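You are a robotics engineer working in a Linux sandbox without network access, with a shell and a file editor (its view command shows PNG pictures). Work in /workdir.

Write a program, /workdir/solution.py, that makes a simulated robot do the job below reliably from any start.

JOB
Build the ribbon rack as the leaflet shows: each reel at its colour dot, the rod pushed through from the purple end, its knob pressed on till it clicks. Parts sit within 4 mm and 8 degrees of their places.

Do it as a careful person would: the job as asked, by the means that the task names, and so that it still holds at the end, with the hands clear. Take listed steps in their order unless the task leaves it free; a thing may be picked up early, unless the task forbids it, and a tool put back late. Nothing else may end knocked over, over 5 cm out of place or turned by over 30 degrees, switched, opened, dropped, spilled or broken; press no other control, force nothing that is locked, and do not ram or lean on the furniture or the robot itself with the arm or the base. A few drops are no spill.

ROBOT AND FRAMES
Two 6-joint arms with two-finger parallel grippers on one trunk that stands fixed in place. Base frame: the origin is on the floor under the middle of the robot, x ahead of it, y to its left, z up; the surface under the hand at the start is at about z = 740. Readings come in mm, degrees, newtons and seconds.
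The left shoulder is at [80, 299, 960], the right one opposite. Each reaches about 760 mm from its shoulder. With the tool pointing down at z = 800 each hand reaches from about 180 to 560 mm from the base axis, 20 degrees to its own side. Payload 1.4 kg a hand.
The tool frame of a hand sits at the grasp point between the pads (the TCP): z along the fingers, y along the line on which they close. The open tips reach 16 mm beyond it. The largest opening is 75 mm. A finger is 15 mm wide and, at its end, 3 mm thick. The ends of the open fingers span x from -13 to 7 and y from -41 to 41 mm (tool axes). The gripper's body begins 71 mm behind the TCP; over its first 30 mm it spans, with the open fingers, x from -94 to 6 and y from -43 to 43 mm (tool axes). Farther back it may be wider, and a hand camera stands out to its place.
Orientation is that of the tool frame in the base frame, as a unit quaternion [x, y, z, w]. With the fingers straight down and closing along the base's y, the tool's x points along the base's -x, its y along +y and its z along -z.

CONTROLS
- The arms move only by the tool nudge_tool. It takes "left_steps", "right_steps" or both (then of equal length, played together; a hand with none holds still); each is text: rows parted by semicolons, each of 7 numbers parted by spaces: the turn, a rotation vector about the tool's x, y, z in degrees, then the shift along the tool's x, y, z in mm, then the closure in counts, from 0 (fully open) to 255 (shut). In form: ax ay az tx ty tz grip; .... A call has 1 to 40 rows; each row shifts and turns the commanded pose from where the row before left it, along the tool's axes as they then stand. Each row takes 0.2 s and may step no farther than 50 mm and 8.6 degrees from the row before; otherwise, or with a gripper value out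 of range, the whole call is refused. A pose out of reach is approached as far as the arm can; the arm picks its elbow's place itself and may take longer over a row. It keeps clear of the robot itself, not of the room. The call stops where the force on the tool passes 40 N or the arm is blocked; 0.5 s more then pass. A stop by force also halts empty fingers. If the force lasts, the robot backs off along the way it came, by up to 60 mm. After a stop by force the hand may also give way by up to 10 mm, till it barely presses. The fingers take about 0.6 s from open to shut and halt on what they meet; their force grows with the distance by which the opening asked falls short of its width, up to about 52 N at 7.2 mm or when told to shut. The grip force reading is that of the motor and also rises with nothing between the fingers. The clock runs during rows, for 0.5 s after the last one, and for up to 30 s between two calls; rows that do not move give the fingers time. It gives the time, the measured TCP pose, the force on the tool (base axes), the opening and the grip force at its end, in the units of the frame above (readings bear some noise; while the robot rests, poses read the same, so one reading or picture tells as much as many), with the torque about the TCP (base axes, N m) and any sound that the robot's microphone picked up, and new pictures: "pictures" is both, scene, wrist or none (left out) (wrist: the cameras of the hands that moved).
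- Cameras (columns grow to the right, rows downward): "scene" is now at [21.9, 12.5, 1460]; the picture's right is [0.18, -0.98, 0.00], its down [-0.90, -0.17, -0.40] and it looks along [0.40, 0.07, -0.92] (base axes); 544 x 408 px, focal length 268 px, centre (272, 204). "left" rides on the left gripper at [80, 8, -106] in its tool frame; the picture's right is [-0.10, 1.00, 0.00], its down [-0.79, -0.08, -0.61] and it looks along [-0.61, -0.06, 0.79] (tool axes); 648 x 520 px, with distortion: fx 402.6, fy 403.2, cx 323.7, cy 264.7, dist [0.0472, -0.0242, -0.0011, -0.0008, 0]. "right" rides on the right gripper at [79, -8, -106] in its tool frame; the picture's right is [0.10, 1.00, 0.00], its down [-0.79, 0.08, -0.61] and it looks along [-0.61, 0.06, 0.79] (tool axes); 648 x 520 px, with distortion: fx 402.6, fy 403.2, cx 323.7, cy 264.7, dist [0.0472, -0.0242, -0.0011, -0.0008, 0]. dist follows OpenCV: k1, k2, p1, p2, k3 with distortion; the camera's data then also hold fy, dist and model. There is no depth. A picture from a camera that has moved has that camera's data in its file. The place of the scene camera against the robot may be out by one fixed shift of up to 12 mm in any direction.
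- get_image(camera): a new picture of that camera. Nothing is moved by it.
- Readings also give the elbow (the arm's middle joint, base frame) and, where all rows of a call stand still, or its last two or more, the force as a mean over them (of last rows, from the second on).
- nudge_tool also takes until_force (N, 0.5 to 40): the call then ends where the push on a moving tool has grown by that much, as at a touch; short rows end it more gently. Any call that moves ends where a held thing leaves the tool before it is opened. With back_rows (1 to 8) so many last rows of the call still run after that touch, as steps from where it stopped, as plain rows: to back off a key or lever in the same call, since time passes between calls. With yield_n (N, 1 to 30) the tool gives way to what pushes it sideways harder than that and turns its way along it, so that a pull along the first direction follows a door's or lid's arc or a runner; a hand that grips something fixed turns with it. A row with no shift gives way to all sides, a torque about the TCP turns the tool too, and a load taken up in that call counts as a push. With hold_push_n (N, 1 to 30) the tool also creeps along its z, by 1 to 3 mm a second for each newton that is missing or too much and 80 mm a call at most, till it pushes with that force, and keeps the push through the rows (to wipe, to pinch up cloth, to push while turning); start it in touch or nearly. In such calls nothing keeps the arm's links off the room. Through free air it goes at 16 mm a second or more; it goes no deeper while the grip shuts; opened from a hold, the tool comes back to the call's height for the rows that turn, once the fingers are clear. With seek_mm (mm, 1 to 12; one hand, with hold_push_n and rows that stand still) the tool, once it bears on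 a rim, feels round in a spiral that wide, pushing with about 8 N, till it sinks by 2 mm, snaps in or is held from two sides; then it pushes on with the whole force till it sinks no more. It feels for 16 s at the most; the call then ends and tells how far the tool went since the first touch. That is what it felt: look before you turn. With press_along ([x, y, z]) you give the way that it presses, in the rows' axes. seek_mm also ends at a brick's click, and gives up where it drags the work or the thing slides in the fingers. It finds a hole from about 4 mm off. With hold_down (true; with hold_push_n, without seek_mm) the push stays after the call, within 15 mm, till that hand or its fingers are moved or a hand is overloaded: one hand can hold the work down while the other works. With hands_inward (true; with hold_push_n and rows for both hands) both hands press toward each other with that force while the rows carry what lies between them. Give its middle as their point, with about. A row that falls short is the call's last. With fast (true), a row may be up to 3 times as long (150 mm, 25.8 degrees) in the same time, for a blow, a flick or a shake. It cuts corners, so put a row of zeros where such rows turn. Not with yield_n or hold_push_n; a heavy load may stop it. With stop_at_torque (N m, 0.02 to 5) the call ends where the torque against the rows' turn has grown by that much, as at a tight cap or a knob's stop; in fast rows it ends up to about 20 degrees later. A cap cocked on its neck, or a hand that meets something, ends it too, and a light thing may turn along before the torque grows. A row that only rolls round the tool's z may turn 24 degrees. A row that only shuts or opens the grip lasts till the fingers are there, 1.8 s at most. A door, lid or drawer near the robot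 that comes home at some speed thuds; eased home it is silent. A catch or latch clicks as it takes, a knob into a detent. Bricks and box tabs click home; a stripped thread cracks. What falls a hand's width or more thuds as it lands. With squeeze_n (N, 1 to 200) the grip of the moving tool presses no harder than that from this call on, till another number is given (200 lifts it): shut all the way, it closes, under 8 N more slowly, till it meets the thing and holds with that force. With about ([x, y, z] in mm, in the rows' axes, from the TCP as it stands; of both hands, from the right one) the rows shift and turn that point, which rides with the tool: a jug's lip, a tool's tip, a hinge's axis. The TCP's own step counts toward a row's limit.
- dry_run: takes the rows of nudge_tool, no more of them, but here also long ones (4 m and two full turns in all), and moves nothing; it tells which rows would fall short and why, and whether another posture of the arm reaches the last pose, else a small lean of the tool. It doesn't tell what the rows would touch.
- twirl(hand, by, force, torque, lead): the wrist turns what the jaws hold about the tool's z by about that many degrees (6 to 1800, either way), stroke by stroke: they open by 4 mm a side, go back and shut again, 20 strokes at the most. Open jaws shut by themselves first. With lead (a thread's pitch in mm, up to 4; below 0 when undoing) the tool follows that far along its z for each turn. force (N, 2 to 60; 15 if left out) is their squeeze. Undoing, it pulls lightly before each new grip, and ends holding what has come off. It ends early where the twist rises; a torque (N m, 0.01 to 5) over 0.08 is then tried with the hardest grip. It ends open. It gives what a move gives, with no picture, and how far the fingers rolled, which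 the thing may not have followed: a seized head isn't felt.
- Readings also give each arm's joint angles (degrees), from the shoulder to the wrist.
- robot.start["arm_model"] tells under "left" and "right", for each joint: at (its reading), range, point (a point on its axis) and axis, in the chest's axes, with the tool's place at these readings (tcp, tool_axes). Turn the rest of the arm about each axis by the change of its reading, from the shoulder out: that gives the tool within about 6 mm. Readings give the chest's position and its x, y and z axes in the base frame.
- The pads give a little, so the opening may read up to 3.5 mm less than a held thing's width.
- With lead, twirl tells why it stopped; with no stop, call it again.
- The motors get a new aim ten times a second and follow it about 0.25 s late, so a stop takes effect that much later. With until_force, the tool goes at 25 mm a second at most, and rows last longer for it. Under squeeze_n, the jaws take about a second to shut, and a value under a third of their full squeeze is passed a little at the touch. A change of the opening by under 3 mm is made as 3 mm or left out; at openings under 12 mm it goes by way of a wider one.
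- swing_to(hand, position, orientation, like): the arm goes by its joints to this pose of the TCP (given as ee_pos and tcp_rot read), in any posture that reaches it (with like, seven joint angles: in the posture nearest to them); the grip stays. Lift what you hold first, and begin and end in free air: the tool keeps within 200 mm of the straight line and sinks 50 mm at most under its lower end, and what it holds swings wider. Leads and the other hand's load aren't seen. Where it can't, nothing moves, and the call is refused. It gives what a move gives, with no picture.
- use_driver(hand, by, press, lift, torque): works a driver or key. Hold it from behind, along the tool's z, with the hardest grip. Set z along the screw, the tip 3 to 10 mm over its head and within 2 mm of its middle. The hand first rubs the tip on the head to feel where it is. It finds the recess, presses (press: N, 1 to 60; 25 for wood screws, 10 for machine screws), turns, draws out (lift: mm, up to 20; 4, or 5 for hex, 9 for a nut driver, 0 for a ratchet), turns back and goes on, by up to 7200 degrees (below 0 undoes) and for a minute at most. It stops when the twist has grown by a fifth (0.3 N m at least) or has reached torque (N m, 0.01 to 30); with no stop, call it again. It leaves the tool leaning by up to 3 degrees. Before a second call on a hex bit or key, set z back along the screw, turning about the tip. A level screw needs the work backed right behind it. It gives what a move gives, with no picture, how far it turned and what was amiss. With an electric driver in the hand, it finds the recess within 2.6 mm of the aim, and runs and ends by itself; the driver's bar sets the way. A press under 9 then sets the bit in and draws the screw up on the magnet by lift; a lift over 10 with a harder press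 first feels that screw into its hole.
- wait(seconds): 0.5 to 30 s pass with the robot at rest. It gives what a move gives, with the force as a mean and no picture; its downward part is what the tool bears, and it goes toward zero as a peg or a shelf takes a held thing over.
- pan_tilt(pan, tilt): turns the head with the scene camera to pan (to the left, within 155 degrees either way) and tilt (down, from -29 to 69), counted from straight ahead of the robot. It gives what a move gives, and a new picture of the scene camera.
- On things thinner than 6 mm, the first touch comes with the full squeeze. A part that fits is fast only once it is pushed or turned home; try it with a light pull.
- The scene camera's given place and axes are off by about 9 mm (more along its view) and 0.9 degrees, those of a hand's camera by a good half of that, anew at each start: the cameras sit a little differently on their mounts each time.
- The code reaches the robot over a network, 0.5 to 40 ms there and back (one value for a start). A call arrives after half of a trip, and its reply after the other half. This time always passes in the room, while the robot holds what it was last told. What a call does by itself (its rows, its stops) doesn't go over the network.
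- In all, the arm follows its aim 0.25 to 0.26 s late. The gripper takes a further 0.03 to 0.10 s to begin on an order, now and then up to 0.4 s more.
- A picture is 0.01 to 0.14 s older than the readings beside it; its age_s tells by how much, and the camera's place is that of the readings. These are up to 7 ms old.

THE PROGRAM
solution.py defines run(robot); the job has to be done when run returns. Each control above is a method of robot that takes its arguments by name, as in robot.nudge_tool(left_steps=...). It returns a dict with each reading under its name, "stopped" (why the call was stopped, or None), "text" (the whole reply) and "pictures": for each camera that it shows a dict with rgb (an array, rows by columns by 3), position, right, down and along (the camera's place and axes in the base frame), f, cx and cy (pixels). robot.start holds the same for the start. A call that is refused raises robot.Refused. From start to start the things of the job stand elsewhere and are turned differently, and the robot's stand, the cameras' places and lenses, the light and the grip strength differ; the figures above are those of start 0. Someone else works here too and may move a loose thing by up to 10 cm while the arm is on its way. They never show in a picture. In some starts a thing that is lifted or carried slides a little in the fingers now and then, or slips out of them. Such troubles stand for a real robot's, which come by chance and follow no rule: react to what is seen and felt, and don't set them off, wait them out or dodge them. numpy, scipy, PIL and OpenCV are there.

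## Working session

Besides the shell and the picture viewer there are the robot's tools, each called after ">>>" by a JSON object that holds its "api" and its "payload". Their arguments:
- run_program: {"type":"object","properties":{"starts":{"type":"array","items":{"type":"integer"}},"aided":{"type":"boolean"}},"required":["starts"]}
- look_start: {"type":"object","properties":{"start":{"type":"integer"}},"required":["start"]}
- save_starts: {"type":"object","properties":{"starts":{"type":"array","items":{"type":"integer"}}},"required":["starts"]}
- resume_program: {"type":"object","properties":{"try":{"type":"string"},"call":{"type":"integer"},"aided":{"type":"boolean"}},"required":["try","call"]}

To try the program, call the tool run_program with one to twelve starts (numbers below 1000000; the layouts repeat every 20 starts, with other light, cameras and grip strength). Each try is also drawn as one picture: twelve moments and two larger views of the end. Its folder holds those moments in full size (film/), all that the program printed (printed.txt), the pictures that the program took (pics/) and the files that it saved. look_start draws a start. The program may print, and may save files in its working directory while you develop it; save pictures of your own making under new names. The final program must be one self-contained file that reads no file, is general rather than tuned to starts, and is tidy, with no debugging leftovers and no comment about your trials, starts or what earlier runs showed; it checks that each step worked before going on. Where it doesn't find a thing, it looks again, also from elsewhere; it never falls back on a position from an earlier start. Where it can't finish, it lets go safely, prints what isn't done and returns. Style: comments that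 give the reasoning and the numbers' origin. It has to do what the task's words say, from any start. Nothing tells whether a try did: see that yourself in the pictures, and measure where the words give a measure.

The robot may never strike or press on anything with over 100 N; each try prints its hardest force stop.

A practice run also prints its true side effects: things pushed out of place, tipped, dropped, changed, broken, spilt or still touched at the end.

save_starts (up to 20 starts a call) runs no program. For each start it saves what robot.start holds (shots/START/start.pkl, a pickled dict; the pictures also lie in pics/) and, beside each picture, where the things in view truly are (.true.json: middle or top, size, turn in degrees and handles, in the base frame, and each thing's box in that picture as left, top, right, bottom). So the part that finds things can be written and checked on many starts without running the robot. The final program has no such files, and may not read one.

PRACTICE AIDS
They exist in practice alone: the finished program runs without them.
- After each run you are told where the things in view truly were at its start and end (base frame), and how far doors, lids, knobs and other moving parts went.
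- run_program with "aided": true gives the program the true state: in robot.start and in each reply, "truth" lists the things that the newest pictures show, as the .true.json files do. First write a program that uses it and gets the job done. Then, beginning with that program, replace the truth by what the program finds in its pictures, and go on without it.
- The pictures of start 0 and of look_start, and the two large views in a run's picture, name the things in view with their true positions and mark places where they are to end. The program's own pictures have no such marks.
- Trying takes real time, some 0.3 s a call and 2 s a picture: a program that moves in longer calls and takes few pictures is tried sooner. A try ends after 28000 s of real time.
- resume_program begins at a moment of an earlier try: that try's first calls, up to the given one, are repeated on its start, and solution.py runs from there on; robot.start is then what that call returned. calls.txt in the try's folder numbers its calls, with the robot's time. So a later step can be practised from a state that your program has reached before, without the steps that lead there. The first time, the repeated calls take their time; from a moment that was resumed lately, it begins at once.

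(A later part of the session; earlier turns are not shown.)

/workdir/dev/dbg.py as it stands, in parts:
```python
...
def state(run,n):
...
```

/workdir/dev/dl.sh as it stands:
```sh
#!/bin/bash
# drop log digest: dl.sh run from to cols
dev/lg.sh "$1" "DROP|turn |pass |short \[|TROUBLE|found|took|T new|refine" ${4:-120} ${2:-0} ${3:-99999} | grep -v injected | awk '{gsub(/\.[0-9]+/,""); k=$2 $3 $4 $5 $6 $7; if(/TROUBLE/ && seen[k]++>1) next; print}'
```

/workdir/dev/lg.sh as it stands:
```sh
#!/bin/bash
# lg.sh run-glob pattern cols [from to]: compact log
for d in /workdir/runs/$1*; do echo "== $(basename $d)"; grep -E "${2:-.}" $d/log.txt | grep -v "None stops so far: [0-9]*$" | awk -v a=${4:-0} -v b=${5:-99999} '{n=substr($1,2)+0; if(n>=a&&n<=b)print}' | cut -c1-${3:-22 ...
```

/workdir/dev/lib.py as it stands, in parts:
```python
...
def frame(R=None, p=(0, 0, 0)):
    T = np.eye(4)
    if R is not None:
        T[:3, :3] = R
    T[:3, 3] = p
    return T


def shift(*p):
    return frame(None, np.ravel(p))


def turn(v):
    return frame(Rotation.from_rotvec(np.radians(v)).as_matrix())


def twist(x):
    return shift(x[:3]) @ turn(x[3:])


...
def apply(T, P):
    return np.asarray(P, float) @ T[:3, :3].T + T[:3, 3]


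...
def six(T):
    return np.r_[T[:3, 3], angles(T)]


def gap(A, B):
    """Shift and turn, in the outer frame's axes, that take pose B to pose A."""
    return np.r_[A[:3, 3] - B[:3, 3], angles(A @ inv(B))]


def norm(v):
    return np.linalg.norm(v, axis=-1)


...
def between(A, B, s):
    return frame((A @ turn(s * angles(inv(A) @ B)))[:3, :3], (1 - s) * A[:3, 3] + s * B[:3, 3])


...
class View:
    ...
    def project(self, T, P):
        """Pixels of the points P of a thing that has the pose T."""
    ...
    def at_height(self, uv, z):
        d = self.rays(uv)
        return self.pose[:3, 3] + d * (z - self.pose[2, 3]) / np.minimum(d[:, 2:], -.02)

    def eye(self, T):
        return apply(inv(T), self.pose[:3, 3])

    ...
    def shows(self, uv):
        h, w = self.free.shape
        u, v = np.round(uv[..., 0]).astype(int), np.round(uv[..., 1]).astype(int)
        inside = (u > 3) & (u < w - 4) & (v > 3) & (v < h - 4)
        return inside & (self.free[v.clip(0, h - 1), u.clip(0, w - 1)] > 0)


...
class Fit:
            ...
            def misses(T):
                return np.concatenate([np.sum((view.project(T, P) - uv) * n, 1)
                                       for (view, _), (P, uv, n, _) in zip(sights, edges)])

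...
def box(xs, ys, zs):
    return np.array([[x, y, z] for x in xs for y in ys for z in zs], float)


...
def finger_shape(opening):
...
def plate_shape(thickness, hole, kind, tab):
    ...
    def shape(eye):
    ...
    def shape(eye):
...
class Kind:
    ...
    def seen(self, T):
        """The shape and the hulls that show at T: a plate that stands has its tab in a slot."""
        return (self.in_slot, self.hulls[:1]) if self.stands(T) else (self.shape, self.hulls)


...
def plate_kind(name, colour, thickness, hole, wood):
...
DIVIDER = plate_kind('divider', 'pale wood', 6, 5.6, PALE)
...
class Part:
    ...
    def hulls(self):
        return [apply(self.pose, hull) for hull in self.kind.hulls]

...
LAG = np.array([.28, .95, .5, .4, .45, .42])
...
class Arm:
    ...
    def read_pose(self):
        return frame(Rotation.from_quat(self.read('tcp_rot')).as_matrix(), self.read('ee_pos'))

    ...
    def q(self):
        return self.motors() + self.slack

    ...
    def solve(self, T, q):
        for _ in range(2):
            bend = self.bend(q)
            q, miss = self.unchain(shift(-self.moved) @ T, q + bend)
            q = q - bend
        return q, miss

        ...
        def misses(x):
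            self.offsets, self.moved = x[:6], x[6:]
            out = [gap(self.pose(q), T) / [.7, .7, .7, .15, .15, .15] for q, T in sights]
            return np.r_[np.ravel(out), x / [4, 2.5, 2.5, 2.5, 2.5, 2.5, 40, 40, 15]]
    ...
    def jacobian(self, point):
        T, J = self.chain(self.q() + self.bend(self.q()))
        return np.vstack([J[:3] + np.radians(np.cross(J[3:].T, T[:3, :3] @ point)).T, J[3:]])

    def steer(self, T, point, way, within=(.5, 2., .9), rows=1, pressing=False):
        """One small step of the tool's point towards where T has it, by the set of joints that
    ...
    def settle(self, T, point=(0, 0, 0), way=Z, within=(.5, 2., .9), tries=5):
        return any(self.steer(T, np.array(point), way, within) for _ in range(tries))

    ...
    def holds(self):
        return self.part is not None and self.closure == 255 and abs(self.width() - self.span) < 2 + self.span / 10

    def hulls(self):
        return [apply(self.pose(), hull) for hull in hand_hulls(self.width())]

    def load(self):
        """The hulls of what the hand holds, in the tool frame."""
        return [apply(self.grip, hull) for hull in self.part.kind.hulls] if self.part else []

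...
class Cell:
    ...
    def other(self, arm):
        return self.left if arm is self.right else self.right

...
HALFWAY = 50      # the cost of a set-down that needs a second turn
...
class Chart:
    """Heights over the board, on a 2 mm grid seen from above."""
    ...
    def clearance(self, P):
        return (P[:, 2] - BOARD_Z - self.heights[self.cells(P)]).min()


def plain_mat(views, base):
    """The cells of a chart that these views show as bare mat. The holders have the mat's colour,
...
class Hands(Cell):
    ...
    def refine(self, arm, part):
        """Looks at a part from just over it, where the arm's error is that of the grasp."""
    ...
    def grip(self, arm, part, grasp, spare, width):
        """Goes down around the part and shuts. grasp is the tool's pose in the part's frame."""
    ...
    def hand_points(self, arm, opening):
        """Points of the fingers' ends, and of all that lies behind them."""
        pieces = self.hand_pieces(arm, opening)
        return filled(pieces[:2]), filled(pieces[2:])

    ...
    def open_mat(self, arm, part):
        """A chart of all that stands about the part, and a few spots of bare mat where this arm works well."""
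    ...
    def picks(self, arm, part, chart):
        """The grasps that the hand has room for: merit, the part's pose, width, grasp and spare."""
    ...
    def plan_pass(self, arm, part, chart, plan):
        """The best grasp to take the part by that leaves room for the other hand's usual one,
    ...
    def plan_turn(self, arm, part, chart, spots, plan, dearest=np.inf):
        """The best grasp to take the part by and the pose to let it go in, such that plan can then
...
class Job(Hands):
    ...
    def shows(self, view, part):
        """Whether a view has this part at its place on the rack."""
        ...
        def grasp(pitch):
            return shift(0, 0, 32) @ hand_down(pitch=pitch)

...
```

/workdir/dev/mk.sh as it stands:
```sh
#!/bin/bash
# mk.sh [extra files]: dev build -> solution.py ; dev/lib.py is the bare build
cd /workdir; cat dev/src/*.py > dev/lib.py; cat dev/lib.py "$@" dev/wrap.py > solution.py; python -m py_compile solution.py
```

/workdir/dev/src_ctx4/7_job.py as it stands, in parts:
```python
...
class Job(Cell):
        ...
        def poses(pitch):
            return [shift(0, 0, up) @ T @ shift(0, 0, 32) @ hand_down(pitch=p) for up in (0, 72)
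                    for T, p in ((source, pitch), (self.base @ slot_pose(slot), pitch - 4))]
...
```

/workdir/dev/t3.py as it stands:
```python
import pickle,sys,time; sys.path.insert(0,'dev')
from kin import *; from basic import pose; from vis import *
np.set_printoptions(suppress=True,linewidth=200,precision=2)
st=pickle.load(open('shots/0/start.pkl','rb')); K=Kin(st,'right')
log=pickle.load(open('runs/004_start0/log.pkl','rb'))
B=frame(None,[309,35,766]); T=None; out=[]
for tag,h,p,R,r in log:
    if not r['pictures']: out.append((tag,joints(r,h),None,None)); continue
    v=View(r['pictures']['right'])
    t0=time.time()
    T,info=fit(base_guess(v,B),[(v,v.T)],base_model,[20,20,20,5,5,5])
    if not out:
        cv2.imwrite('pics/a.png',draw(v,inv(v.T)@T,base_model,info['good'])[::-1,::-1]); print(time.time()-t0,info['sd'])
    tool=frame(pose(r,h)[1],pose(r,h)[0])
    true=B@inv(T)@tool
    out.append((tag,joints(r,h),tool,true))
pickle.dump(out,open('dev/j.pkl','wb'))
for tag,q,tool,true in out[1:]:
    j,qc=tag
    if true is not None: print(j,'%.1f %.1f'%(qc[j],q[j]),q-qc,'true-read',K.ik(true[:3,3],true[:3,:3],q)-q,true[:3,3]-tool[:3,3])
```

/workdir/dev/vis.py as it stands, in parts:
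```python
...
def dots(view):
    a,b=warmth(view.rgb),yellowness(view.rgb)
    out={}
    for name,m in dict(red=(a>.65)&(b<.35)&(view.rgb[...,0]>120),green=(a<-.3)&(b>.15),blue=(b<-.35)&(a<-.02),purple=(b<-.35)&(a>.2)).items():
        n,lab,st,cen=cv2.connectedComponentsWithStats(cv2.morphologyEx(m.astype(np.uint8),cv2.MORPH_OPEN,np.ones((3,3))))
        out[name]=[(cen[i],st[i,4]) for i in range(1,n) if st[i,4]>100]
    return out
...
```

```bash
cd /workdir; dev/v.py 029_start120 3 1.0 290:150,150,500,450 293:150,150,500,450 348:150,150,500,450; cp pics/a.png pics/b.png; dev/lg.sh "029*131*" "saw \['div|guess|tumbled|found" 150 430 545 | head -50; dev/v.py 029_start131 
```

```text
== 029_start131
[448] saw ['divider'] [-27.69 -165.34 -14.95 89.75 11. 10.93]
[454] guess divider 0.18 [19, 18] [468.61 -128.91 750.34 82.1 44.15 45.31]
[454] guess divider 0.13 [16, 7] [466.73 -141.76 769.53 16.16 109.52 -11.42]
[454] guess divider 0.21 [21, 22] [475.81 -125.22 750.45 90. 1.9 2.31]
[454] guess divider 0.16 [12, 14] [466.09 -124.49 770.11 80.76 85.62 -55.64]
[454] tumbled divider 0.64 0.22 [24, 21] [463.09 -127.24 761.53 97.88 16.26 26.02]
[454] tumbled divider 0.64 0.26 [27, 26] [462.33 -130.4 764.8 91.15 28.05 34.59]
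[454] tumbled divider 0.64 0.25 [23, 27] [465.52 -125.28 759.44 98.57 11.22 13.22]
[454] tumbled divider 0.63 0.23 [22, 25] [462.12 -130.98 764.15 92.76 23.95 42.58]
[454] tumbled divider 0.63 0.23 [20, 27] [471.69 -145.05 759.22 32.11 -115.47 -121.55]
[454] tumbled divider 0.63 0.24 [24, 24] [463.84 -126.55 758.77 98.64 21.56 23.4]
[457] saw ['divider', 'divider'] [-23.36 -181.77 -15.02 11.6 -121.24 -121.75]
[463] guess divider 0.16 [18, 14] [467.46 -127.51 750.65 82.47 42.39 41.91]
[463] guess divider 0.11 [15, 5] [466.74 -141.42 769.89 14.38 109.96 -12.8]
[463] guess divider 0.21 [22, 23] [476.62 -126.19 750.54 89.93 2.88 2.05]
[463] tumbled divider 0.64 0.25 [28, 23] [461.8 -130.16 765.73 92.01 24.37 34.71]
[463] tumbled divider 0.64 0.24 [22, 28] [462.51 -129.79 764.75 90.98 24.73 30.39]
[463] tumbled divider 0.64 0.24 [26, 23] [461.76 -130.23 765.29 91.99 17.32 41.21]
[463] tumbled divider 0.64 0.25 [25, 26] [461.97 -130.03 765.93 92.64 24.13 29.93]
[463] tumbled divider 0.64 0.23 [26, 22] [462.03 -128.94 765.69 97.86 21.26 29.19]
[463] tumbled divider 0.63 0.25 [26, 25] [461.47 -131.68 765.83 89.03 26.32 41.13]
[489] saw ['divider'] [-29.45 -167.01 -14.95 89.75 11. 10.93]
[495] guess divider 0.17 [17, 18] [468.57 -128.32 750.33 82.68 42.13 42.31]
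[495] guess divider 0.12 [17, 4] [465.91 -142.18 769.48 14.76 109.9 -12.48]
[495] guess divider 0.19 [18, 22] [475.81 -125.53 750.63 89.95 4.38 5.01]
[495] guess divider 0.18 [14, 18] [465.61 -124.88 770.06 80.52 86.21 -56.07]
[495] tumbled divider 0.64 0.24 [24, 25] [463.42 -126.47 762.15 98.77 13.91 21.4]
[495] tumbled divider 0.64 0.26 [25, 28] [463.4 -127.51 761.98 99.76 18.58 27.65]
[495] tumbled divider 0.64 0.25 [23, 27] [462.52 -127.68 761.08 97.23 20.85 29.41]
[495] tumbled divider 0.64 0.23 [21, 26] [463.48 -127.43 760.03 95.81 18.8 28.86]
[495] tumbled divider 0.64 0.24 [28, 20] [462.7 -129. 763.08 93.76 25.55 33.91]
[495] tumbled divider 0.64 0.27 [24, 31] [463.08 -127.29 760.55 97.29 23.78 26.23]
[498] saw ['divider'] [-16.61 -187.95 -15.06 20.45 -116.16 -116.66]
[504] guess divider 0.13 [12, 15] [466.96 -128.5 750.79 82.16 43.99 44.99]
[504] guess divider 0.13 [18, 5] [468.05 -144.03 769.7 8.71 110.48 -8.84]
[504] guess divider 0.15 [14, 19] [475.49 -124.55 750.44 89.91 3.03 2.22]
[504] guess divider 0.14 [5, 18] [467.19 -124.8 771.22 83.95 83.21 -57.1]
[504] tumbled divider 0.64 0.22 [25, 21] [463.16 -126.58 762.06 95.91 19.31 21.61]
[504] tumbled divider 0.64 0.23 [21, 26] [463.19 -127.64 762.82 97.9 23.93 23.92]
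[504] tumbled divider 0.64 0.24 [27, 21] [462.29 -130.86 765.81 90.93 29.58 33.25]
[504] tumbled divider 0.64 0.22 [28, 16] [462.4 -129.13 763.93 94.09 25.02 32.52]
[504] tumbled divider 0.64 0.21 [27, 16] [463.08 -128.72 763.5 92.27 23.07 31.16]
[504] tumbled divider 0.64 0.27 [30, 25] [463.55 -126.53 762.01 98.93 21.52 19.28]
[510] saw ['divider', 'divider'] [-31.83 -163.59 -14.94 85.62 33.61 33.63]
[516] guess divider 0.15 [15, 15] [468.14 -128.4 751.24 83.05 41.52 43.]
[516] guess divider 0.09 [10, 5] [466.05 -140.52 769.73 18.51 109.41 -13.92]
[516] guess divider 0.17 [16, 21] [475.67 -125.81 751.2 89.93 4.51 5.31]
[516] tumbled divider 0.64 0.27 [32, 23] [461.71 -130.47 765.65 91.28 21.47 39.56]
[516] tumbled divider 0.63 0.23 [22, 24] [462.18 -128.61 762.93 92.56 24.03 29.11]
[0, 0, 5, 8, 11, 14, 17, 20, 23, 26, 31, 34, 37, 40, 43, 46, 49, 54, 59, 62, 65, 69, 81, 82, 90, 92, 100, 105, 112, 124, 125, 133, 136, 141, 146, 152, 155, 159, 170, 171, 179, 182, 187, 192, 196, 199, 203, 216, 217, 225, 229, 233, 238, 245, 260, 261, 269, 271, 275, 280, 286, 289, 293, 312, 317, 320, 323, 327, 341, 342, 350, 352, 360, 365, 372, 387, 388, 396, 398, 405, 410, 416, 419, 423, 443, 448, 451, 454, 457, 460, 463, 468, 473, 478, 481, 484, 489, 492, 495, 498, 501, 504, 507, 510, 513, 516, 519, 522, 527, 530, 533, 536, 539, 542, 550, 555, 558, 561, 564, 567, 570, 573, 578, 581, 584, 587, 592, 595, 598, 601, 604, 607, 610, 613, 616, 619, 622, 625, 630, 633, 636, 639, 642, 645, 653, 658, 661, 664, 667, 670, 673, 676, 681, 684, 687, 690, 695, 698, 701, 704, 707, 710, 713, 716, 719, 722, 725, 728, 733, 736, 739, 742, 745, 748, 756, 761, 764, 767, 770, 773, 776, 779, 784, 787, 790, 793, 798, 801, 804, 807, 810, 813, 816, 819, 822, 825, 828, 831, 836, 839, 842, 845, 848, 851, 859, 864, 867, 870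, 873, 876, 879, 882, 887, 890, 893, 896, 901, 904, 907, 910, 913, 916, 919, 922, 925, 928, 931, 934, 939, 942, 945, 948, 951, 954, 962, 967, 970, 973, 976, 979, 982, 985, 990, 993, 996, 999, 1004, 1007, 1010, 1013, 1016, 1019, 1022, 1025, 1028, 1031, 1034, 1037, 1042, 1045, 1048, 1051, 1054, 1057, 1065, 1070, 1073, 1076, 1079, 1082, 1085, 1088, 1093, 1096, 1099, 1102, 1107, 1110, 1113, 1116, 1119, 1122, 1125, 1128, 1131, 1134, 1137, 1140, 1145, 1148, 1151, 1154, 1157, 1160]
```

View /workdir/pics/b.png

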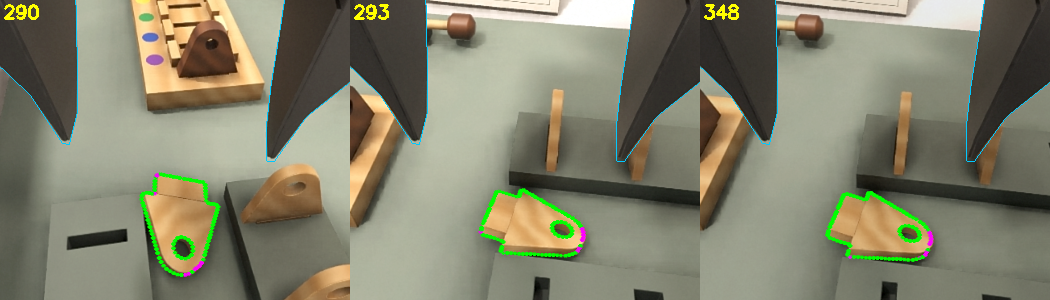

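```bash
cd /workdir; dev/v.py 029_start131 3 1.0 448r:150,150,500,450 451r:150,150,500,450 454r:150,150,500,450; cat /tmp/t3.py; cat dev/dbg.py
```

```text
import time,sys,lib
class Got(Exception): pass
def getplan(j,f,*a):
    def fetch(kind,plan,arm=None): raise Got(plan)
    j.fetch=fetch
    try: f(*a)
    except Got as e: return e.args[0]
def case(run,n,lo,hi,what,pose,arms=None):
    V=load(run); j=state(run,n); j.allows=lambda aims: True
    views=[V[k] for k in V if lo<k<=hi]
    j.survey=lambda spot: None
    pm=lib.plain_mat; PL=plain_mat(views,j.base); lib.plain_mat=lambda v,b: PL
    kind,plan={'d':lambda:(DIVIDER,getplan(j,j.take_plate,DIVIDER,4)),'r':lambda:(ROD,getplan(j,j.take_round,j.right,ROD,ROD_GRIP))}[what]()
    part=Part(kind,j.base@twist(np.array(pose,float)))
    for a in j.right,j.left:
        t=time.time(); LOG.clear(); a.failed=[]
        ch,sp=j.open_mat(a,part); o=j.plan_pass(a,part,ch,plan) or j.plan_turn(a,part,ch,sp,plan)
        print(run,n,bool(plan(part)),f'{time.time()-t:.0f}s',*(LOG[-1][1:] if o else ['NONE']))
        if o: break
    lib.plain_mat=pm
case('026_start120',115,99,115,'d',[-35.71,-138.39,-14.67,87.08,26.84,26.17])
case('026_start120',218,202,218,'d',[-82.69,-101.79,-14.68,90.12,2.87,2.8])
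case('026_start123',216,202,218,'d',[7.83,-122.59,-14.65,71.24,-65.4,-64.38])
case('026_start126',116,100,116,'d',[-62.11,-125.3,-15.05,39.87,-102.11,-103.17])
case('026_start131',606,590,606,'d',[-59.54,-116.64,-15.24,3.53,126.69,127.75])
case('026_start121',1232,1218,1234,'r',[160.08,-174.02,-11.52,-1.93,-0.72,30.36])
case('026_start131',151,137,153,'r',[169.13,-116.16,-17.69,-4.06,4.69,79.94])
import pickle,sys
sys.path.insert(0,'/workdir/dev')
from lib import *
from bundle import mont
np.set_printoptions(suppress=True,precision=2,linewidth=200)
def load(run):
    out={}
    for v in pickle.load(open(f'/workdir/runs/{run}/views.pkl','rb')):
        w=View(dict(v['pic'],rgb=cv2.imdecode(v['rgb'],1))); w.pose=v['pose']; w.free=cv2.imdecode(v['free'],0); w.marks=v['marks']; w.n=v['n']; w.hand='dist' in v['pic']; out[v['n']]=w
    return out
def draw(v,items,sc=3,half=(60,90),centre=None,gamma=.8,label=None):
    """items: (T,shape) or (T,points); crop around the first item"""
    im=cv2.resize((255*(v.rgb/255.)**gamma).astype(np.uint8),None,fx=sc,fy=sc,interpolation=cv2.INTER_CUBIC if sc>1 else cv2.INTER_AREA)
    for T,sh in items:
        if callable(sh):
            P,e,n,w=find_edges(v,T,sh,2); uv=v.project(T,P); good=(abs(np.sum((uv-e)*n,1))<1)&(w>.15)
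        else: uv=v.project(T,sh); good=np.ones(len(uv),bool)
        if centre is None and len(uv): centre=(uv.min(0)+uv.max(0))/2
        for p,g in zip(uv,good): cv2.circle(im,tuple(np.round(((p+.5)*sc-.5)*16).astype(int)),18,(0,255,0) if g else (255,0,255),-1,cv2.LINE_AA,4)
    if half: im=cv2.getRectSubPix(im,(int(2*half[0]*sc),int(2*half[1]*sc)),tuple(float(round(c*sc)) for c in centre))
    im=np.ascontiguousarray(im[::-1,::-1,::-1]); cv2.putText(im,str(label or v.n),(3,18),0,.6,(0,255,255),2); return im
def show(ims,cols): mont(ims,cols,'/workdir/pics/a.png')
import lib as _lib, re, glob
LOG=[]
_lib.log=lambda *a: LOG.append(a)
KN={k.name:k for k in [END_PLATE,DIVIDER,ROD,KNOB,*REELS.values()]}
_S={}
def state(run,n):
    if run not in _S: _S[run]=pickle.load(open(f'/workdir/runs/{run}/states.pkl','rb'))
    st=pickle.loads(_S[run][n])
    def part(p):
        if p is None: return None
        q=Part.__new__(Part); q.__dict__.update(p[1]); q.kind=KN[p[0]]; return q
    class R: start=st['reading']
    j=Job(R); j.__dict__.update(st['rest']); j.built=[part(p) for p in st['built']]; j.loose=[part(p) for p in st['loose']]
    for a,d in zip(j.arms,st['arms']): a.__dict__.update(d); a.part=part(d['part'])
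    return j
def calls(run,pat): return [(int(re.match(r'\[(\d+)',l)[1]),l) for l in open(f'/workdir/runs/{run}/log.txt') if re.search(pat,l) and l[0]=='[']
```

View /workdir/pics/a.png

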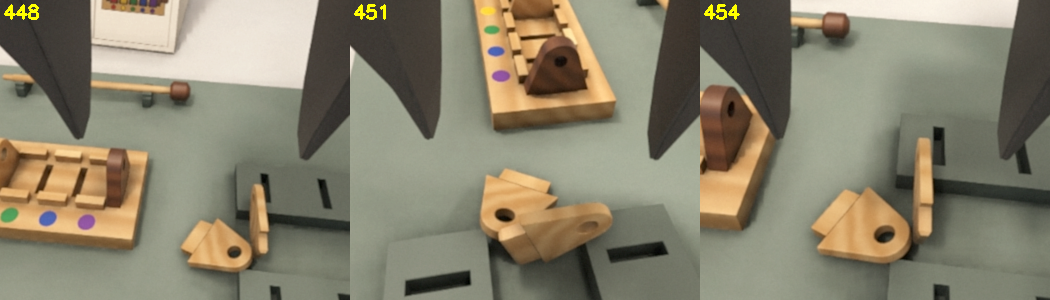

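```bash
cd /workdir; dev/mk.sh; cat > /tmp/t5.py <<'P'
import time,sys,lib
class Got(Exception): pass
def getplan(j,f,*a):
    def fetch(kind,plan,arm=None): raise Got(plan)
    j.fetch=fetch
    try: f(*a)
    except Got as e: return e.args[0]
run='029_start120'
V=load(run); j=state(run,364); j.allows=lambda aims: True
views=[V[k] for k in V if 348<k<=364]; print([v.n for v in views])
j.survey=lambda spot: None
PL=plain_mat(views,j.base); lib.plain_mat=lambda v,b: PL
plan=getplan(j,j.take_plate,DIVIDER,4)
part=Part(DIVIDER,j.base@twist(np.array([-32,-184.5,-8,96.5,8.5,-20.5])))
a=j.right
ch,sp=j.open_mat(a,part)
print(a.failed)
P=sorted(j.picks(a,part,ch),key=lambda p:-p[0])
for m,pose,w,g,s in P: 
    T=pose@g; print(round(m,1),w,s,T[:3,3],T[:3,2],T[:3,1],[round(norm(gap(T,f))) for f in a.failed])
im=np.clip(ch.heights*4,0,255).astype(np.uint8); im=cv2.cvtColor(im,cv2.COLOR_GRAY2BGR); im[Chart(part.hulls()).heights>0]=(0,0,255)
cv2.imwrite('pics/a.png',cv2.resize(im[::-1,::-1][150:330,150:480],None,fx=3,fy=3,interpolation=0))
P
dev/py < /tmp/t5.py | cut -c1-150 | head -40
```

```text
[353, 356, 361, 364]
[array([[  -0.12,   -0.94,   -0.33,  277.05],
       [  -0.99,    0.12,    0.03, -154.16],
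       [   0.01,    0.33,   -0.94,  774.54],
       [   0.  ,    0.  ,    0.  ,    1.  ]])]
18.4 46 8 [ 277.72 -153.76  774.26] [-0.32  0.02 -0.95] [-0.94  0.12  0.32] [1]
18.4 46 8 [ 277.8  -152.98  773.6 ] [-0.33 -0.07 -0.94] [-0.94  0.12  0.32] [6]
18.3 46 8 [ 277.86 -152.21  772.82] [-0.33 -0.15 -0.93] [-0.94  0.12  0.32] [11]
16.8 54 8 [ 273.55 -167.41  767.51] [-0.09  0.12 -0.99] [0.16 0.98 0.1 ] [93]
13.6 54 8 [ 274.32 -167.53  767.06] [-0.17  0.13 -0.98] [0.16 0.98 0.1 ] [93]
11.2 54 3 [ 275.07 -167.63  766.8 ] [-0.26  0.14 -0.96] [0.16 0.98 0.1 ] [92]
```

View /workdir/pics/a.png

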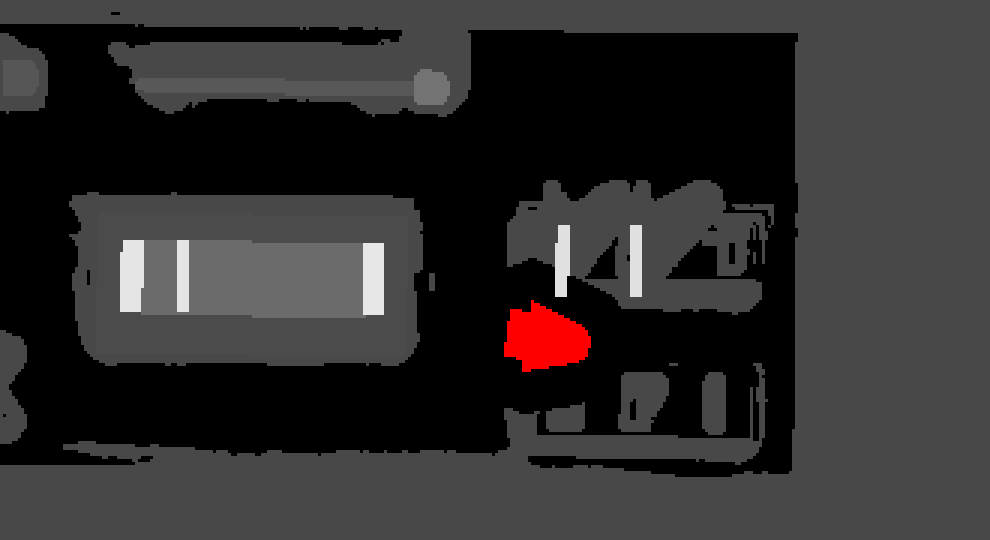

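```bash
cd /workdir; cp -r dev/src dev/src_ctx8; python - <<'P'
import sys; sys.path.insert(0,'dev'); from ed import sub
sub('h','''            hand = np.vstack(self.hand_points(arm, width + 8))
            for n, (cost, goal) in enumerate(goals):
                T = goal @ grasp
                if T[2, 2] < -.5 and (clear := chart.clearance(apply(T, hand))) > 0:
                    options.append((merit + min(clear, 8) - 8 * T[2, 2] - cost, n, T, (pose, width, grasp, spare, goal)))
''','''            hand = np.vstack(self.hand_points(arm, width + 8))
            for n, (cost, goal) in enumerate(goals):
                T = goal @ grasp
                # At a halfway stop the tips may touch down first; the part then sinks the last 6 mm.
                if T[2, 2] < -.5 and (clear := chart.clearance(apply(T, hand))) > -6 * (cost >= HALFWAY):
                    option = pose, width, grasp, spare, shift(0, 0, max(0, -clear)) @ goal
                    options.append((merit + min(clear, 8) - 8 * T[2, 2] - cost, n, T, option))
''')
sub('h','''        self.refine(taker, part)
        self.grip(taker''','''        with contextlib.suppress(Trouble):      # where the giver hides it, the readings will do, to about 2 mm
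            self.refine(taker, part)
        self.grip(taker''')
P
dev/mk.sh; cat >> /tmp/t5.py <<'P'
t=time.time(); LOG.clear()
o=j.plan_pass(a,part,ch,plan) or j.plan_turn(a,part,ch,sp,plan)
print(time.time()-t, LOG[-1] if o else None)
P
dev/py < /tmp/t5.py | cut -c1-250 | tail -1
```

```text
11.436527729034424 ('  turn', 'right', np.float64(-33.9), 55, 54, 8, array([ 104.63, -219.06,  -11.52,   69.  ,   69.75,   69.99]), array([-0.09,  0.12, -0.99]), array([ 0.  ,  0.22, -0.98]))
```

```bash
cd /workdir; dev/lg.sh "029*123*" "TEST" 60; dev/lg.sh "029*126*" "TEST" 60
```

```text
== 029_start123
[49] TEST n 0
[189] TEST t 5
[362] TEST None 1
[449] TEST n 2
[527] TEST None 3
[712] TEST None 4
[758] TEST None purple
[864] TEST None blue
[909] TEST t green
[1255] TEST n yellow
[1328] TEST None red
[1366] TEST n 
[1498] TEST n 
== 029_start126
[49] TEST None 0
[149] TEST t 5
[332] TEST None 1
[415] TEST n 2
[495] TEST None 3
[799] TEST n 4
[886] TEST None purple
[927] TEST None blue
[966] TEST None green
[1033] TEST t yellow
[1156] TEST n red
[1265] TEST n 
[1382] TEST n 
```

```bash
cd /workdir; dev/dl.sh "029*123*" 909 1255 110 | head -40; echo; dev/dl.sh "029*126*" 495 799 110 | head -40
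```

```text
== 029_start123
[909] T new ribbon reel [461. 5. 794.] -1 90
[915] found green reel [-71 282 11 0 -0 -179]
[919] refine green reel [0 -0 -0 0 -0. 0] 71 0
[925] took green reel 21 [-0 0 -1 -0 0 0]
[929] DROP green reel [-25 162 104 38 -0 -33]
[940] T new ribbon reel [449. 217. 759.] -136 0
[949] found green reel [-11 181 -5 64 -76 -78]
[961] pass left 22 54 8 [400. 0. 898. 45 -20 -24] [-0 -0 -1.] [-0 -0 -0.
[979] short [-0 0. -3 -0 0 0] [0 -2 9]
[979] TROUBLE the fingers do not get down around the green reel
[998] found green reel [-9 182 -4 19 -116 -117]
[1010] pass left 22 54 8 [400. 0. 898. 45 -20 -24] [0 0 -1.] [-0 -0 -0
[1028] short [0 -1 -3 0 0 -0] [-0 0 8]
[1028] TROUBLE the fingers do not get down around the green reel
[1047] found green reel [-10 182 -4 73 -61 -63]
[1059] pass left 22 54 8 [400. 0. 898. 45 -20 -24] [0 -0 -1.] [-0 -0 -0
[1077] short [-0 0 -3 0 0 0] [-1 0 7]
[1096] found green reel [-9 182 -3 19 -116 -117]
[1108] pass left 22 54 8 [400. 0. 898. 47 -21 -24] [0 0 -1.] [-0 -0 -0
[1126] short [0 -0 -3 -0 -0 0] [-2 -0 8]
[1145] found green reel [-10 182 -4 73 -62 -63]
[1157] pass left 21 54 8 [400. 0. 898. 50 -21 -24.] [-0 0 -0] [-0 -0 -0
[1176] short [-0 -0 -3 -0 1 -0.] [-0 -0 6]
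[1195] found green reel [-10 182 -4 73 -61 -63]
[1207] pass left 21 54 8 [340. 0. 898. 50 -13 -27] [-0 -0 -0] [-0 -0 -0
[1216] took green reel 52 [0 0 -0 0 -0 0]
[1227] refine green reel [0 -0 -2 -0. -0. 0] 33 0
[1230] took green reel 21 [-0 -0 0 -0 -0 0]
[1255] T new ribbon reel [462. 37. 794.] 179 90

== 029_start126
[495] T new rack divider [313. 101. 780.] -90 0
[502] found divider [-59 -221 2 -0 126 124]
[519] pass right 21 46 8 [340. 0. 898. 15 -59 -139] [0 0 -1.] [-0 0
[537] short [0 -0 -2 0 -0 -0] [-0 0 13]
[537] TROUBLE the fingers do not get down around the divider
[557] found divider [-61 -221 -0 0 125 128]
[574] pass right 21 46 8 [340. 0. 898. 18 -68 -135] [-0. 0 -0] [-0 0
[593] short [0 -0 -2 0 -1 -0] [-0 -9 15]
[593] TROUBLE the fingers do not get down around the divider
[613] found divider [-61 -221 0 -0 -126 -128]
[630] pass right 21 46 8 [340. 0. 898. 19 -71 -134] [-0. 0 -0] [-0 0
[650] took divider 43 [-5 -0 0 -1 -0 -2]
[661] refine divider [-5 -1 -0 0 -0 -0] 25 0
[661] TROUBLE the divider is not where it was
[712] T new rack divider [420. -113. 751.] -104 90
[715] found divider [105 -217 -16 12 122 123]
[731] pass right 21 46 8 [340. 0. 898. 15 -56 -140] [-0 -0 -1.] [-0 0
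[741] took divider 44 [-1 0 0 0 -0 -0]
[752] refine divider [-2 -4 0 0 -0 -1] 66 0
[756] took divider 5 [-0 -0 0 -0 0 0]
[799] T new rack divider [312. 70. 780.] 90 0
```

```bash
cd /workdir; python - <<'P'
import sys; sys.path.insert(0,'dev'); from ed import sub
# ---- 1
sub(1,'import contextlib\n','''"""Builds the ribbon rack in the leaflet's order: end plates, dividers, reels, rod, knob.

The arms' readings are out by millimetres and degrees, while a plate has 0.4 mm to spare on either
side of its slot. So the work is done by the hand cameras, with the rack's base as the reference:

- The outlines of known shapes are fitted to the pictures. That gives each camera's place on its
  hand (from the fingers), each arm's joint offsets (from the base) and the pose of every part.
- Before each fine move the base is looked at again from where the hand then is, so that what is
  left of the arm's error drops out.
- The arms are steered in joint space, where friction and backlash can be made up for.
- Every step is checked by eye, by the fingers' opening or by ear. After a trouble the hands get
  clear, look anew and try again. A part that has fallen is taken as it lies, and then handed over
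  or set down so that it can be had in the usual grasp.
"""
import contextlib
''')
sub(1,'''def turn(v):
''','''def turn(v):
    """About the vector v, by its length."""
''')
sub(1,'''def twist(x):
''','''def twist(x):
    """The pose for three shifts and three turns; six() is the way back."""
''')
sub(1,'''def between(A, B, s):
''','''def between(A, B, s):
    """The pose at the share s of the way from A to B."""
''')
# ---- 2
sub(2,'''    """One picture, its lens and the camera's pose."""
''','''    """One picture, its lens (OpenCV's model) and the camera's pose."""
''')
sub(2,'''        xy = np.clip(P[..., :2] / np.maximum(P[..., 2:], 1), -1.6, 1.6)
''','''        xy = np.clip(P[..., :2] / np.maximum(P[..., 2:], 1), -1.6, 1.6)     # farther out, the lens model folds back
''')
sub(2,'''    def at_height(self, uv, z):
''','''    def at_height(self, uv, z):
        """Where the rays of these pixels come down to z."""
''')
sub(2,'''    def eye(self, T):
''','''    def eye(self, T):
        """The camera's place in the frame T."""
''')
sub(2,'''                corners = np.round(16 * self.project(T, hull)).astype(np.int32)
''','''                corners = np.round(16 * self.project(T, hull)).astype(np.int32)     # 4 bits for parts of a pixel
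''')
sub(2,'''# Ratios of the colour channels hardly change with shade; the 8 keeps dark noise down.
''','''# Ratios of the colour channels hardly change with shade; the 8 keeps dark noise down.
# As (redness, yellowness) the things show as: mat (0, .15), pale wood (.25, .45), dark wood (.45, .3),
# red (1.6, -.1), yellow (.3, 2), green (-.95, .65), blue (-.45, -.75), purple (.7, -.9).
''')
sub(2,'''# How well the colours inside (i) and outside (o) suit an edge of each kind, from 0 to 1.
''','''# How well the colours inside (i) and outside (o) suit an edge of each kind, from 0 to 1. A ramp
# begins above what grain or a shadow's edge gives, and ends at the contrast of a clear edge.
''')
sub(2,'''    """Looks across the expected outline, reach pixels either way, for the best edge."""
''','''    """Looks across the expected outline, reach pixels either way, for the best edge. Gives the
    points that show, their edges' pixels, the normals and the scores. It samples each half pixel
    on a strip 5 pixels wide, and reads the colours 2 and 3 pixels off the edge, beyond its blur."""
''')
sub(2,'''    offset = s[best[1]] + np.clip(.25 * (a - c) / np.minimum(a - 2 * b + c, -1e-6), -.5, .5)
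''','''    offset = s[best[1]] + np.clip(.25 * (a - c) / np.minimum(a - 2 * b + c, -1e-6), -.5, .5)    # a parabola's peak
''')
sub(2,'''class Fit:
    """Fits a thing's pose to its edges; sights are pairs of a view and a shape.

    spread is how far the pose may lie from prior (3 x mm, 3 x degrees, in the thing's axes);
    it settles what the views leave open. Afterwards count is the number of outline points that
    lie on an edge, and share their part of all those that are shown."""
''','''SMALL_STEPS = [twist(x) for x in .01 * np.eye(6)]


class Fit:
    """Fits a thing's pose to its edges; sights are pairs of a view and a shape.

    spread is how far the pose may lie from prior (3 x mm, 3 x degrees, in the thing's axes);
    it settles what the views leave open. The edges are sought within each of reaches in turn,
    and stray ones weigh less and less. Afterwards count is the number of outline points that
    lie within a pixel of an edge, and share their part of all those that are shown."""
''')
sub(2,'''SMALL_STEPS = [twist(x) for x in .01 * np.eye(6)]


def grid''','def grid')
# ---- 3
sub(3,'''# A shape maps the eye's place to outline points, their directions, outward sides and kinds.

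def line(a, b, outward, kind, step=2.5, trim=1.):
''','''# A shape maps the eye's place to outline points, their directions, outward sides and kinds.
# The sizes are those of the kit and of the gripper, as measured in close pictures of them.

def line(a, b, outward, kind, step=2.5, trim=1.):
    """Edge points from a to b; trim keeps them off the corners, which blur rounds."""
''')
sub(3,'''BASE_HEIGHT = 17.5
BOARD_Z = 748.
PITCH = 31.05
AXIS_X, AXIS_Z = 4.1, 28.
SLOT_Y = (80.63, 46.57, 15.52, -15.52, -46.57, -80.63)
SLOT_WIDTH = (12.8, 6.8, 6.8, 6.8, 6.8, 12.8)
DOT_X = -33.36
DOT_Y = {'red': 2 * PITCH, 'yellow': PITCH, 'green': 0., 'blue': -PITCH, 'purple': -2 * PITCH}


def base_shape(eye):
''','''# The surface at about 740, plus the board with its mat. The arms are calibrated to this height,
# so it needn't be exact.
BOARD_Z = 748.
# The base's frame lies in the middle of its top; y runs to the red end, x away from the dots.
BASE_HEIGHT = 17.5
AXIS_X, AXIS_Z = 4.1, 28.      # the line through the plates' holes
SLOT_Y = (80.63, 46.57, 15.52, -15.52, -46.57, -80.63)
SLOT_WIDTH = (12.8, 6.8, 6.8, 6.8, 6.8, 12.8)
DOT_X, DOT_PITCH = -33.36, 31.05
DOT_Y = {colour: (2 - n) * DOT_PITCH for n, colour in enumerate(('red', 'yellow', 'green', 'blue', 'purple'))}
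# The base, 2 mm too large, and the rails on it that keep the reels from rolling.
BASE_HULLS = [box((-46, 46), (-102, 102), (-BASE_HEIGHT, 1)), box((-20, 28), (-74, 74), (0, 9))]


def base_shape(eye):
    """The base's outline, its six slots and its five dots."""
''')
sub(3,'''# The base, 2 mm too large, and the rails on it that keep the reels from rolling.
BASE_HULLS = [box((-46, 46), (-102, 102), (-BASE_HEIGHT, 1)), box((-20, 28), (-74, 74), (0, 9))]


class Part:
''','''class Part:
    """A part of some kind, and where it is."""

''')
sub(3,'''def finger_shape(opening):
''','''def finger_shape(opening):
    """The fingers' edges that their own camera sees, in the tool frame."""
''')
sub(3,'''    """The edge points that have the thing on one side of their line of sight and air on the other."""
''','''    """The edge points that have the thing on one side of their line of sight and air on the other.
    inside tells which points lie within the thing; it is asked along 60 mm either way."""
''')
sub(3,'''def plate_shape(thickness, hole, kind, tab):
''','''def plate_shape(thickness, hole, kind, tab):
    """A plate has a tab 30 mm wide, shoulders 46 mm wide at z = 0, and sides that slope up to a
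    round top. hole is a radius, and tab the length of it that shows."""
''')
sub(3,'''    """A thing turned about its y axis; profile lists (y, radius)."""
''','''    """A thing turned about its y axis; profile lists (y, radius), and holes the same for its ends."""
''')
sub(3,'''ROD_GRIP = -98.5
ROD_PROFILE = [(-104, 4.5), (-100.4, 10.8), (-86, 10.8), (-82.5, 7.8), (-82.49, 4), (92, 4),
               (92.8, 3), (102.6, 3), (104, 1.9)]


def rim(radius, y, z=0., n=20):
''','''# The rod has a fixed head, a shaft of 8 mm, and a stub of 6 mm for the knob.
ROD_PROFILE = [(-104, 4.5), (-100.4, 10.8), (-86, 10.8), (-82.5, 7.8), (-82.49, 4), (92, 4),
               (92.8, 3), (102.6, 3), (104, 1.9)]
STUB_TIP = ROD_PROFILE[-1][0]
ROD_GRIP = -98.5      # where the TCP goes for the pads to lie on the middle of the head


def rim(radius, y, z=0., n=20):
''')
sub(3,'''TAB = 14.
ON_SIDE = 110.5
''','''TAB = 14.            # how deep a plate sits in its slot
ON_SIDE = 110.5      # the turn that lays a plate on its sloping side
''')
sub(3,'''END_PLATE = plate_kind(''','''# Reels, rod and knob rest on their rails or, once fallen, on the board.
END_PLATE = plate_kind(''')
sub(7,'STUB_TIP = 104\n','')
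# ---- 4
sub(4,'''JOINTS = [0, 1, 3, 4, 5, 6]      # the third of the seven readings is no joint
SHOULDER, ELBOW = 1, 2
# Degrees by which a motor trails its aim before it moves: friction against the soft servo.
''','''JOINTS = [0, 1, 3, 4, 5, 6]      # the third of the seven readings is no joint
SHOULDER, ELBOW = 1, 2
JOINT_SETS = np.array([[n >> j & 1 for j in range(6)] for n in range(1, 64)], bool)

# The joints' traits, from the shoulder to the wrist. They are measured by setting aims against
# joint readings, and joint readings against the poses that the hand cameras see.
# Degrees by which a motor trails its aim before it moves: friction against the soft servo.
''')
sub(4,'''SCATTER = np.array([.13, .25, .22, .2, .18, .15])
JOINT_SETS = np.array([[n >> j & 1 for j in range(6)] for n in range(1, 64)], bool)
''','''SCATTER = np.array([.13, .25, .22, .2, .18, .15])
''')
sub(4,'''        self.doubt = np.array([np.diag([.4, lag / 4]) ** 2 for lag in LAG])
''','''        self.doubt = np.array([np.diag([.4, lag / 4]) ** 2 for lag in LAG])     # their covariances
''')
sub(4,'''    def read_pose(self):
''','''    def read_pose(self):
        """The tool's pose as the robot reads it."""
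''')
sub(4,'''        A = J / [[.1], [.1], [.1], [.06], [.06], [.06]]
        miss = gap(self.read_pose(), T) / [.1, .1, .1, .06, .06, .06]
''','''        rounding = np.repeat([.1, .06], 3)      # of a place with one decimal and a quaternion with three
        A, miss = J / rounding[:, None], gap(self.read_pose(), T) / rounding
''')
sub(4,'''    def pose(self, q=None):
''','''    def pose(self, q=None):
        """The tool's true pose, now or at the joint angles q."""
''')
sub(4,'''    def solve(self, T, q):
''','''    def solve(self, T, q):
        """Like unchain, for a true pose."""
''')
sub(4,'''        """Sets offsets and shift from pairs of joint angles and true tool poses."""
''','''        """Sets offsets and shift from pairs of joint angles and true tool poses. A sight is good to
        about 0.7 mm and 0.15 degrees; offsets are a few degrees, and the shift is that of the first sight."""
''')
sub(4,'''        return misses(least_squares(misses, np.r_[self.offsets, self.moved], loss='soft_l1', f_scale=2).x)
''','''        x = least_squares(misses, np.r_[self.offsets, self.moved], loss='soft_l1', f_scale=2).x
        self.offsets, self.moved = x[:6], x[6:]
''')
sub(4,'''        A nearly straight elbow counts as a stop, as the arm can't steer there."""
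''','''        An elbow within 22 degrees of straight counts as a stop, as the arm can't steer there."""
''')
sub(4,'''        q, miss = self.solve(T, np.array([heading, 45, 75, 55, 90, 0]))
''','''        q, miss = self.solve(T, np.array([heading, 45, 75, 55, 90, 0]))      # elbow up, hand down
''')
sub(4,'''        self.doubt[:, 0, 0] += (''','''        # A band's middle drifts with the posture; a Kalman filter follows it.
        self.doubt[:, 0, 0] += (''')
sub(4,'''    def jacobian(self, point):
''','''    def jacobian(self, point):
        """How a point of the tool frame moves and turns per degree of each joint."""
''')
sub(4,'''    def settle(self, T, point=(0, 0, 0), way=Z, within=(.5, 2., .9), tries=5):
        return any(self.steer(T, np.array(point), way, within) for _ in range(tries))
''','''    def settle(self, T, point=(0, 0, 0), way=Z, within=(.5, 2., .9), tries=5):
        for _ in range(tries):
            if self.steer(T, np.array(point), way, within):
                break
''')
sub(4,'''    def holds(self):
''','''    def holds(self):
        """Whether the shut fingers are still about as far apart as when they took the part."""
''')
sub(4,'''        """The camera's true place on the hand, from the outline of the open fingers."""
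''','''        """The camera's true place on the hand, from the outline of the open fingers. The given place
        is off by some 5 mm and 0.5 degrees, and the search covers nearly three times that."""
''')
sub(4,'''        """Sets the gains so that the mat around the base shows in its usual colour."""
''','''        """Sets the gains so that the mat around the base shows in its own colour, within 15 %."""
''')
# ---- 5
sub(5,'''    """Patches of these colours. Each limit lies about midway between the colours that it parts;
    as (redness, yellowness) they are: mat (0, .15), pale wood (.25, .45), dark wood (.45, .3),
    red (1.6, -.1), yellow (.3, 2), green (-.95, .65), blue (-.45, -.75), purple (.7, -.9)."""
''','''    """Patches of these colours. Each limit lies about midway between the colours that it parts."""
''')
sub(5,'''            if len(inside) < 150 or colour == 'wood' and (blob & edge).any():
''','''            if len(inside) < 150 or colour == 'wood' and (blob & edge).any():      # a knob covers over 400 pixels
''')
sub(5,'''    guesses = guesses or [(view, seen.pose) for view in views]      # it may''','''    guesses = guesses or [(view, seen.pose) for view in views]      # it may''')
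P
dev/mk.sh; grep -n "PITCH" dev/src/*.py; python -m pyflakes --version; python -m flake8 --version; python -m pycodestyle --version; awk 'length>120{print FILENAME":"FNR": "length}' dev/src/*.py | head -30
```

```text
dev/src/3_shapes.py:37:DOT_X, DOT_PITCH = -33.36, 31.05
dev/src/3_shapes.py:38:DOT_Y = {colour: (2 - n) * DOT_PITCH for n, colour in enumerate(('red', 'yellow', 'green', 'blue', 'purple'))}
dev/src/6b_hands.py:74: 124
dev/src/6b_hands.py:75: 122
dev/src/6b_hands.py:89: 130
dev/src/6b_hands.py:94: 121
dev/src/6b_hands.py:239: 126
dev/src/6b_hands.py:268: 220
dev/src/6b_hands.py:318: 176
dev/src/7_job.py:40: 138
dev/src/7_job.py:89: 206
dev/src/7_job.py:284: 147
dev/src/7_job.py:373: 140
python3.13: No module named pyflakes
python3.13: No module named flake8
python3.13: No module named pycodestyle
```

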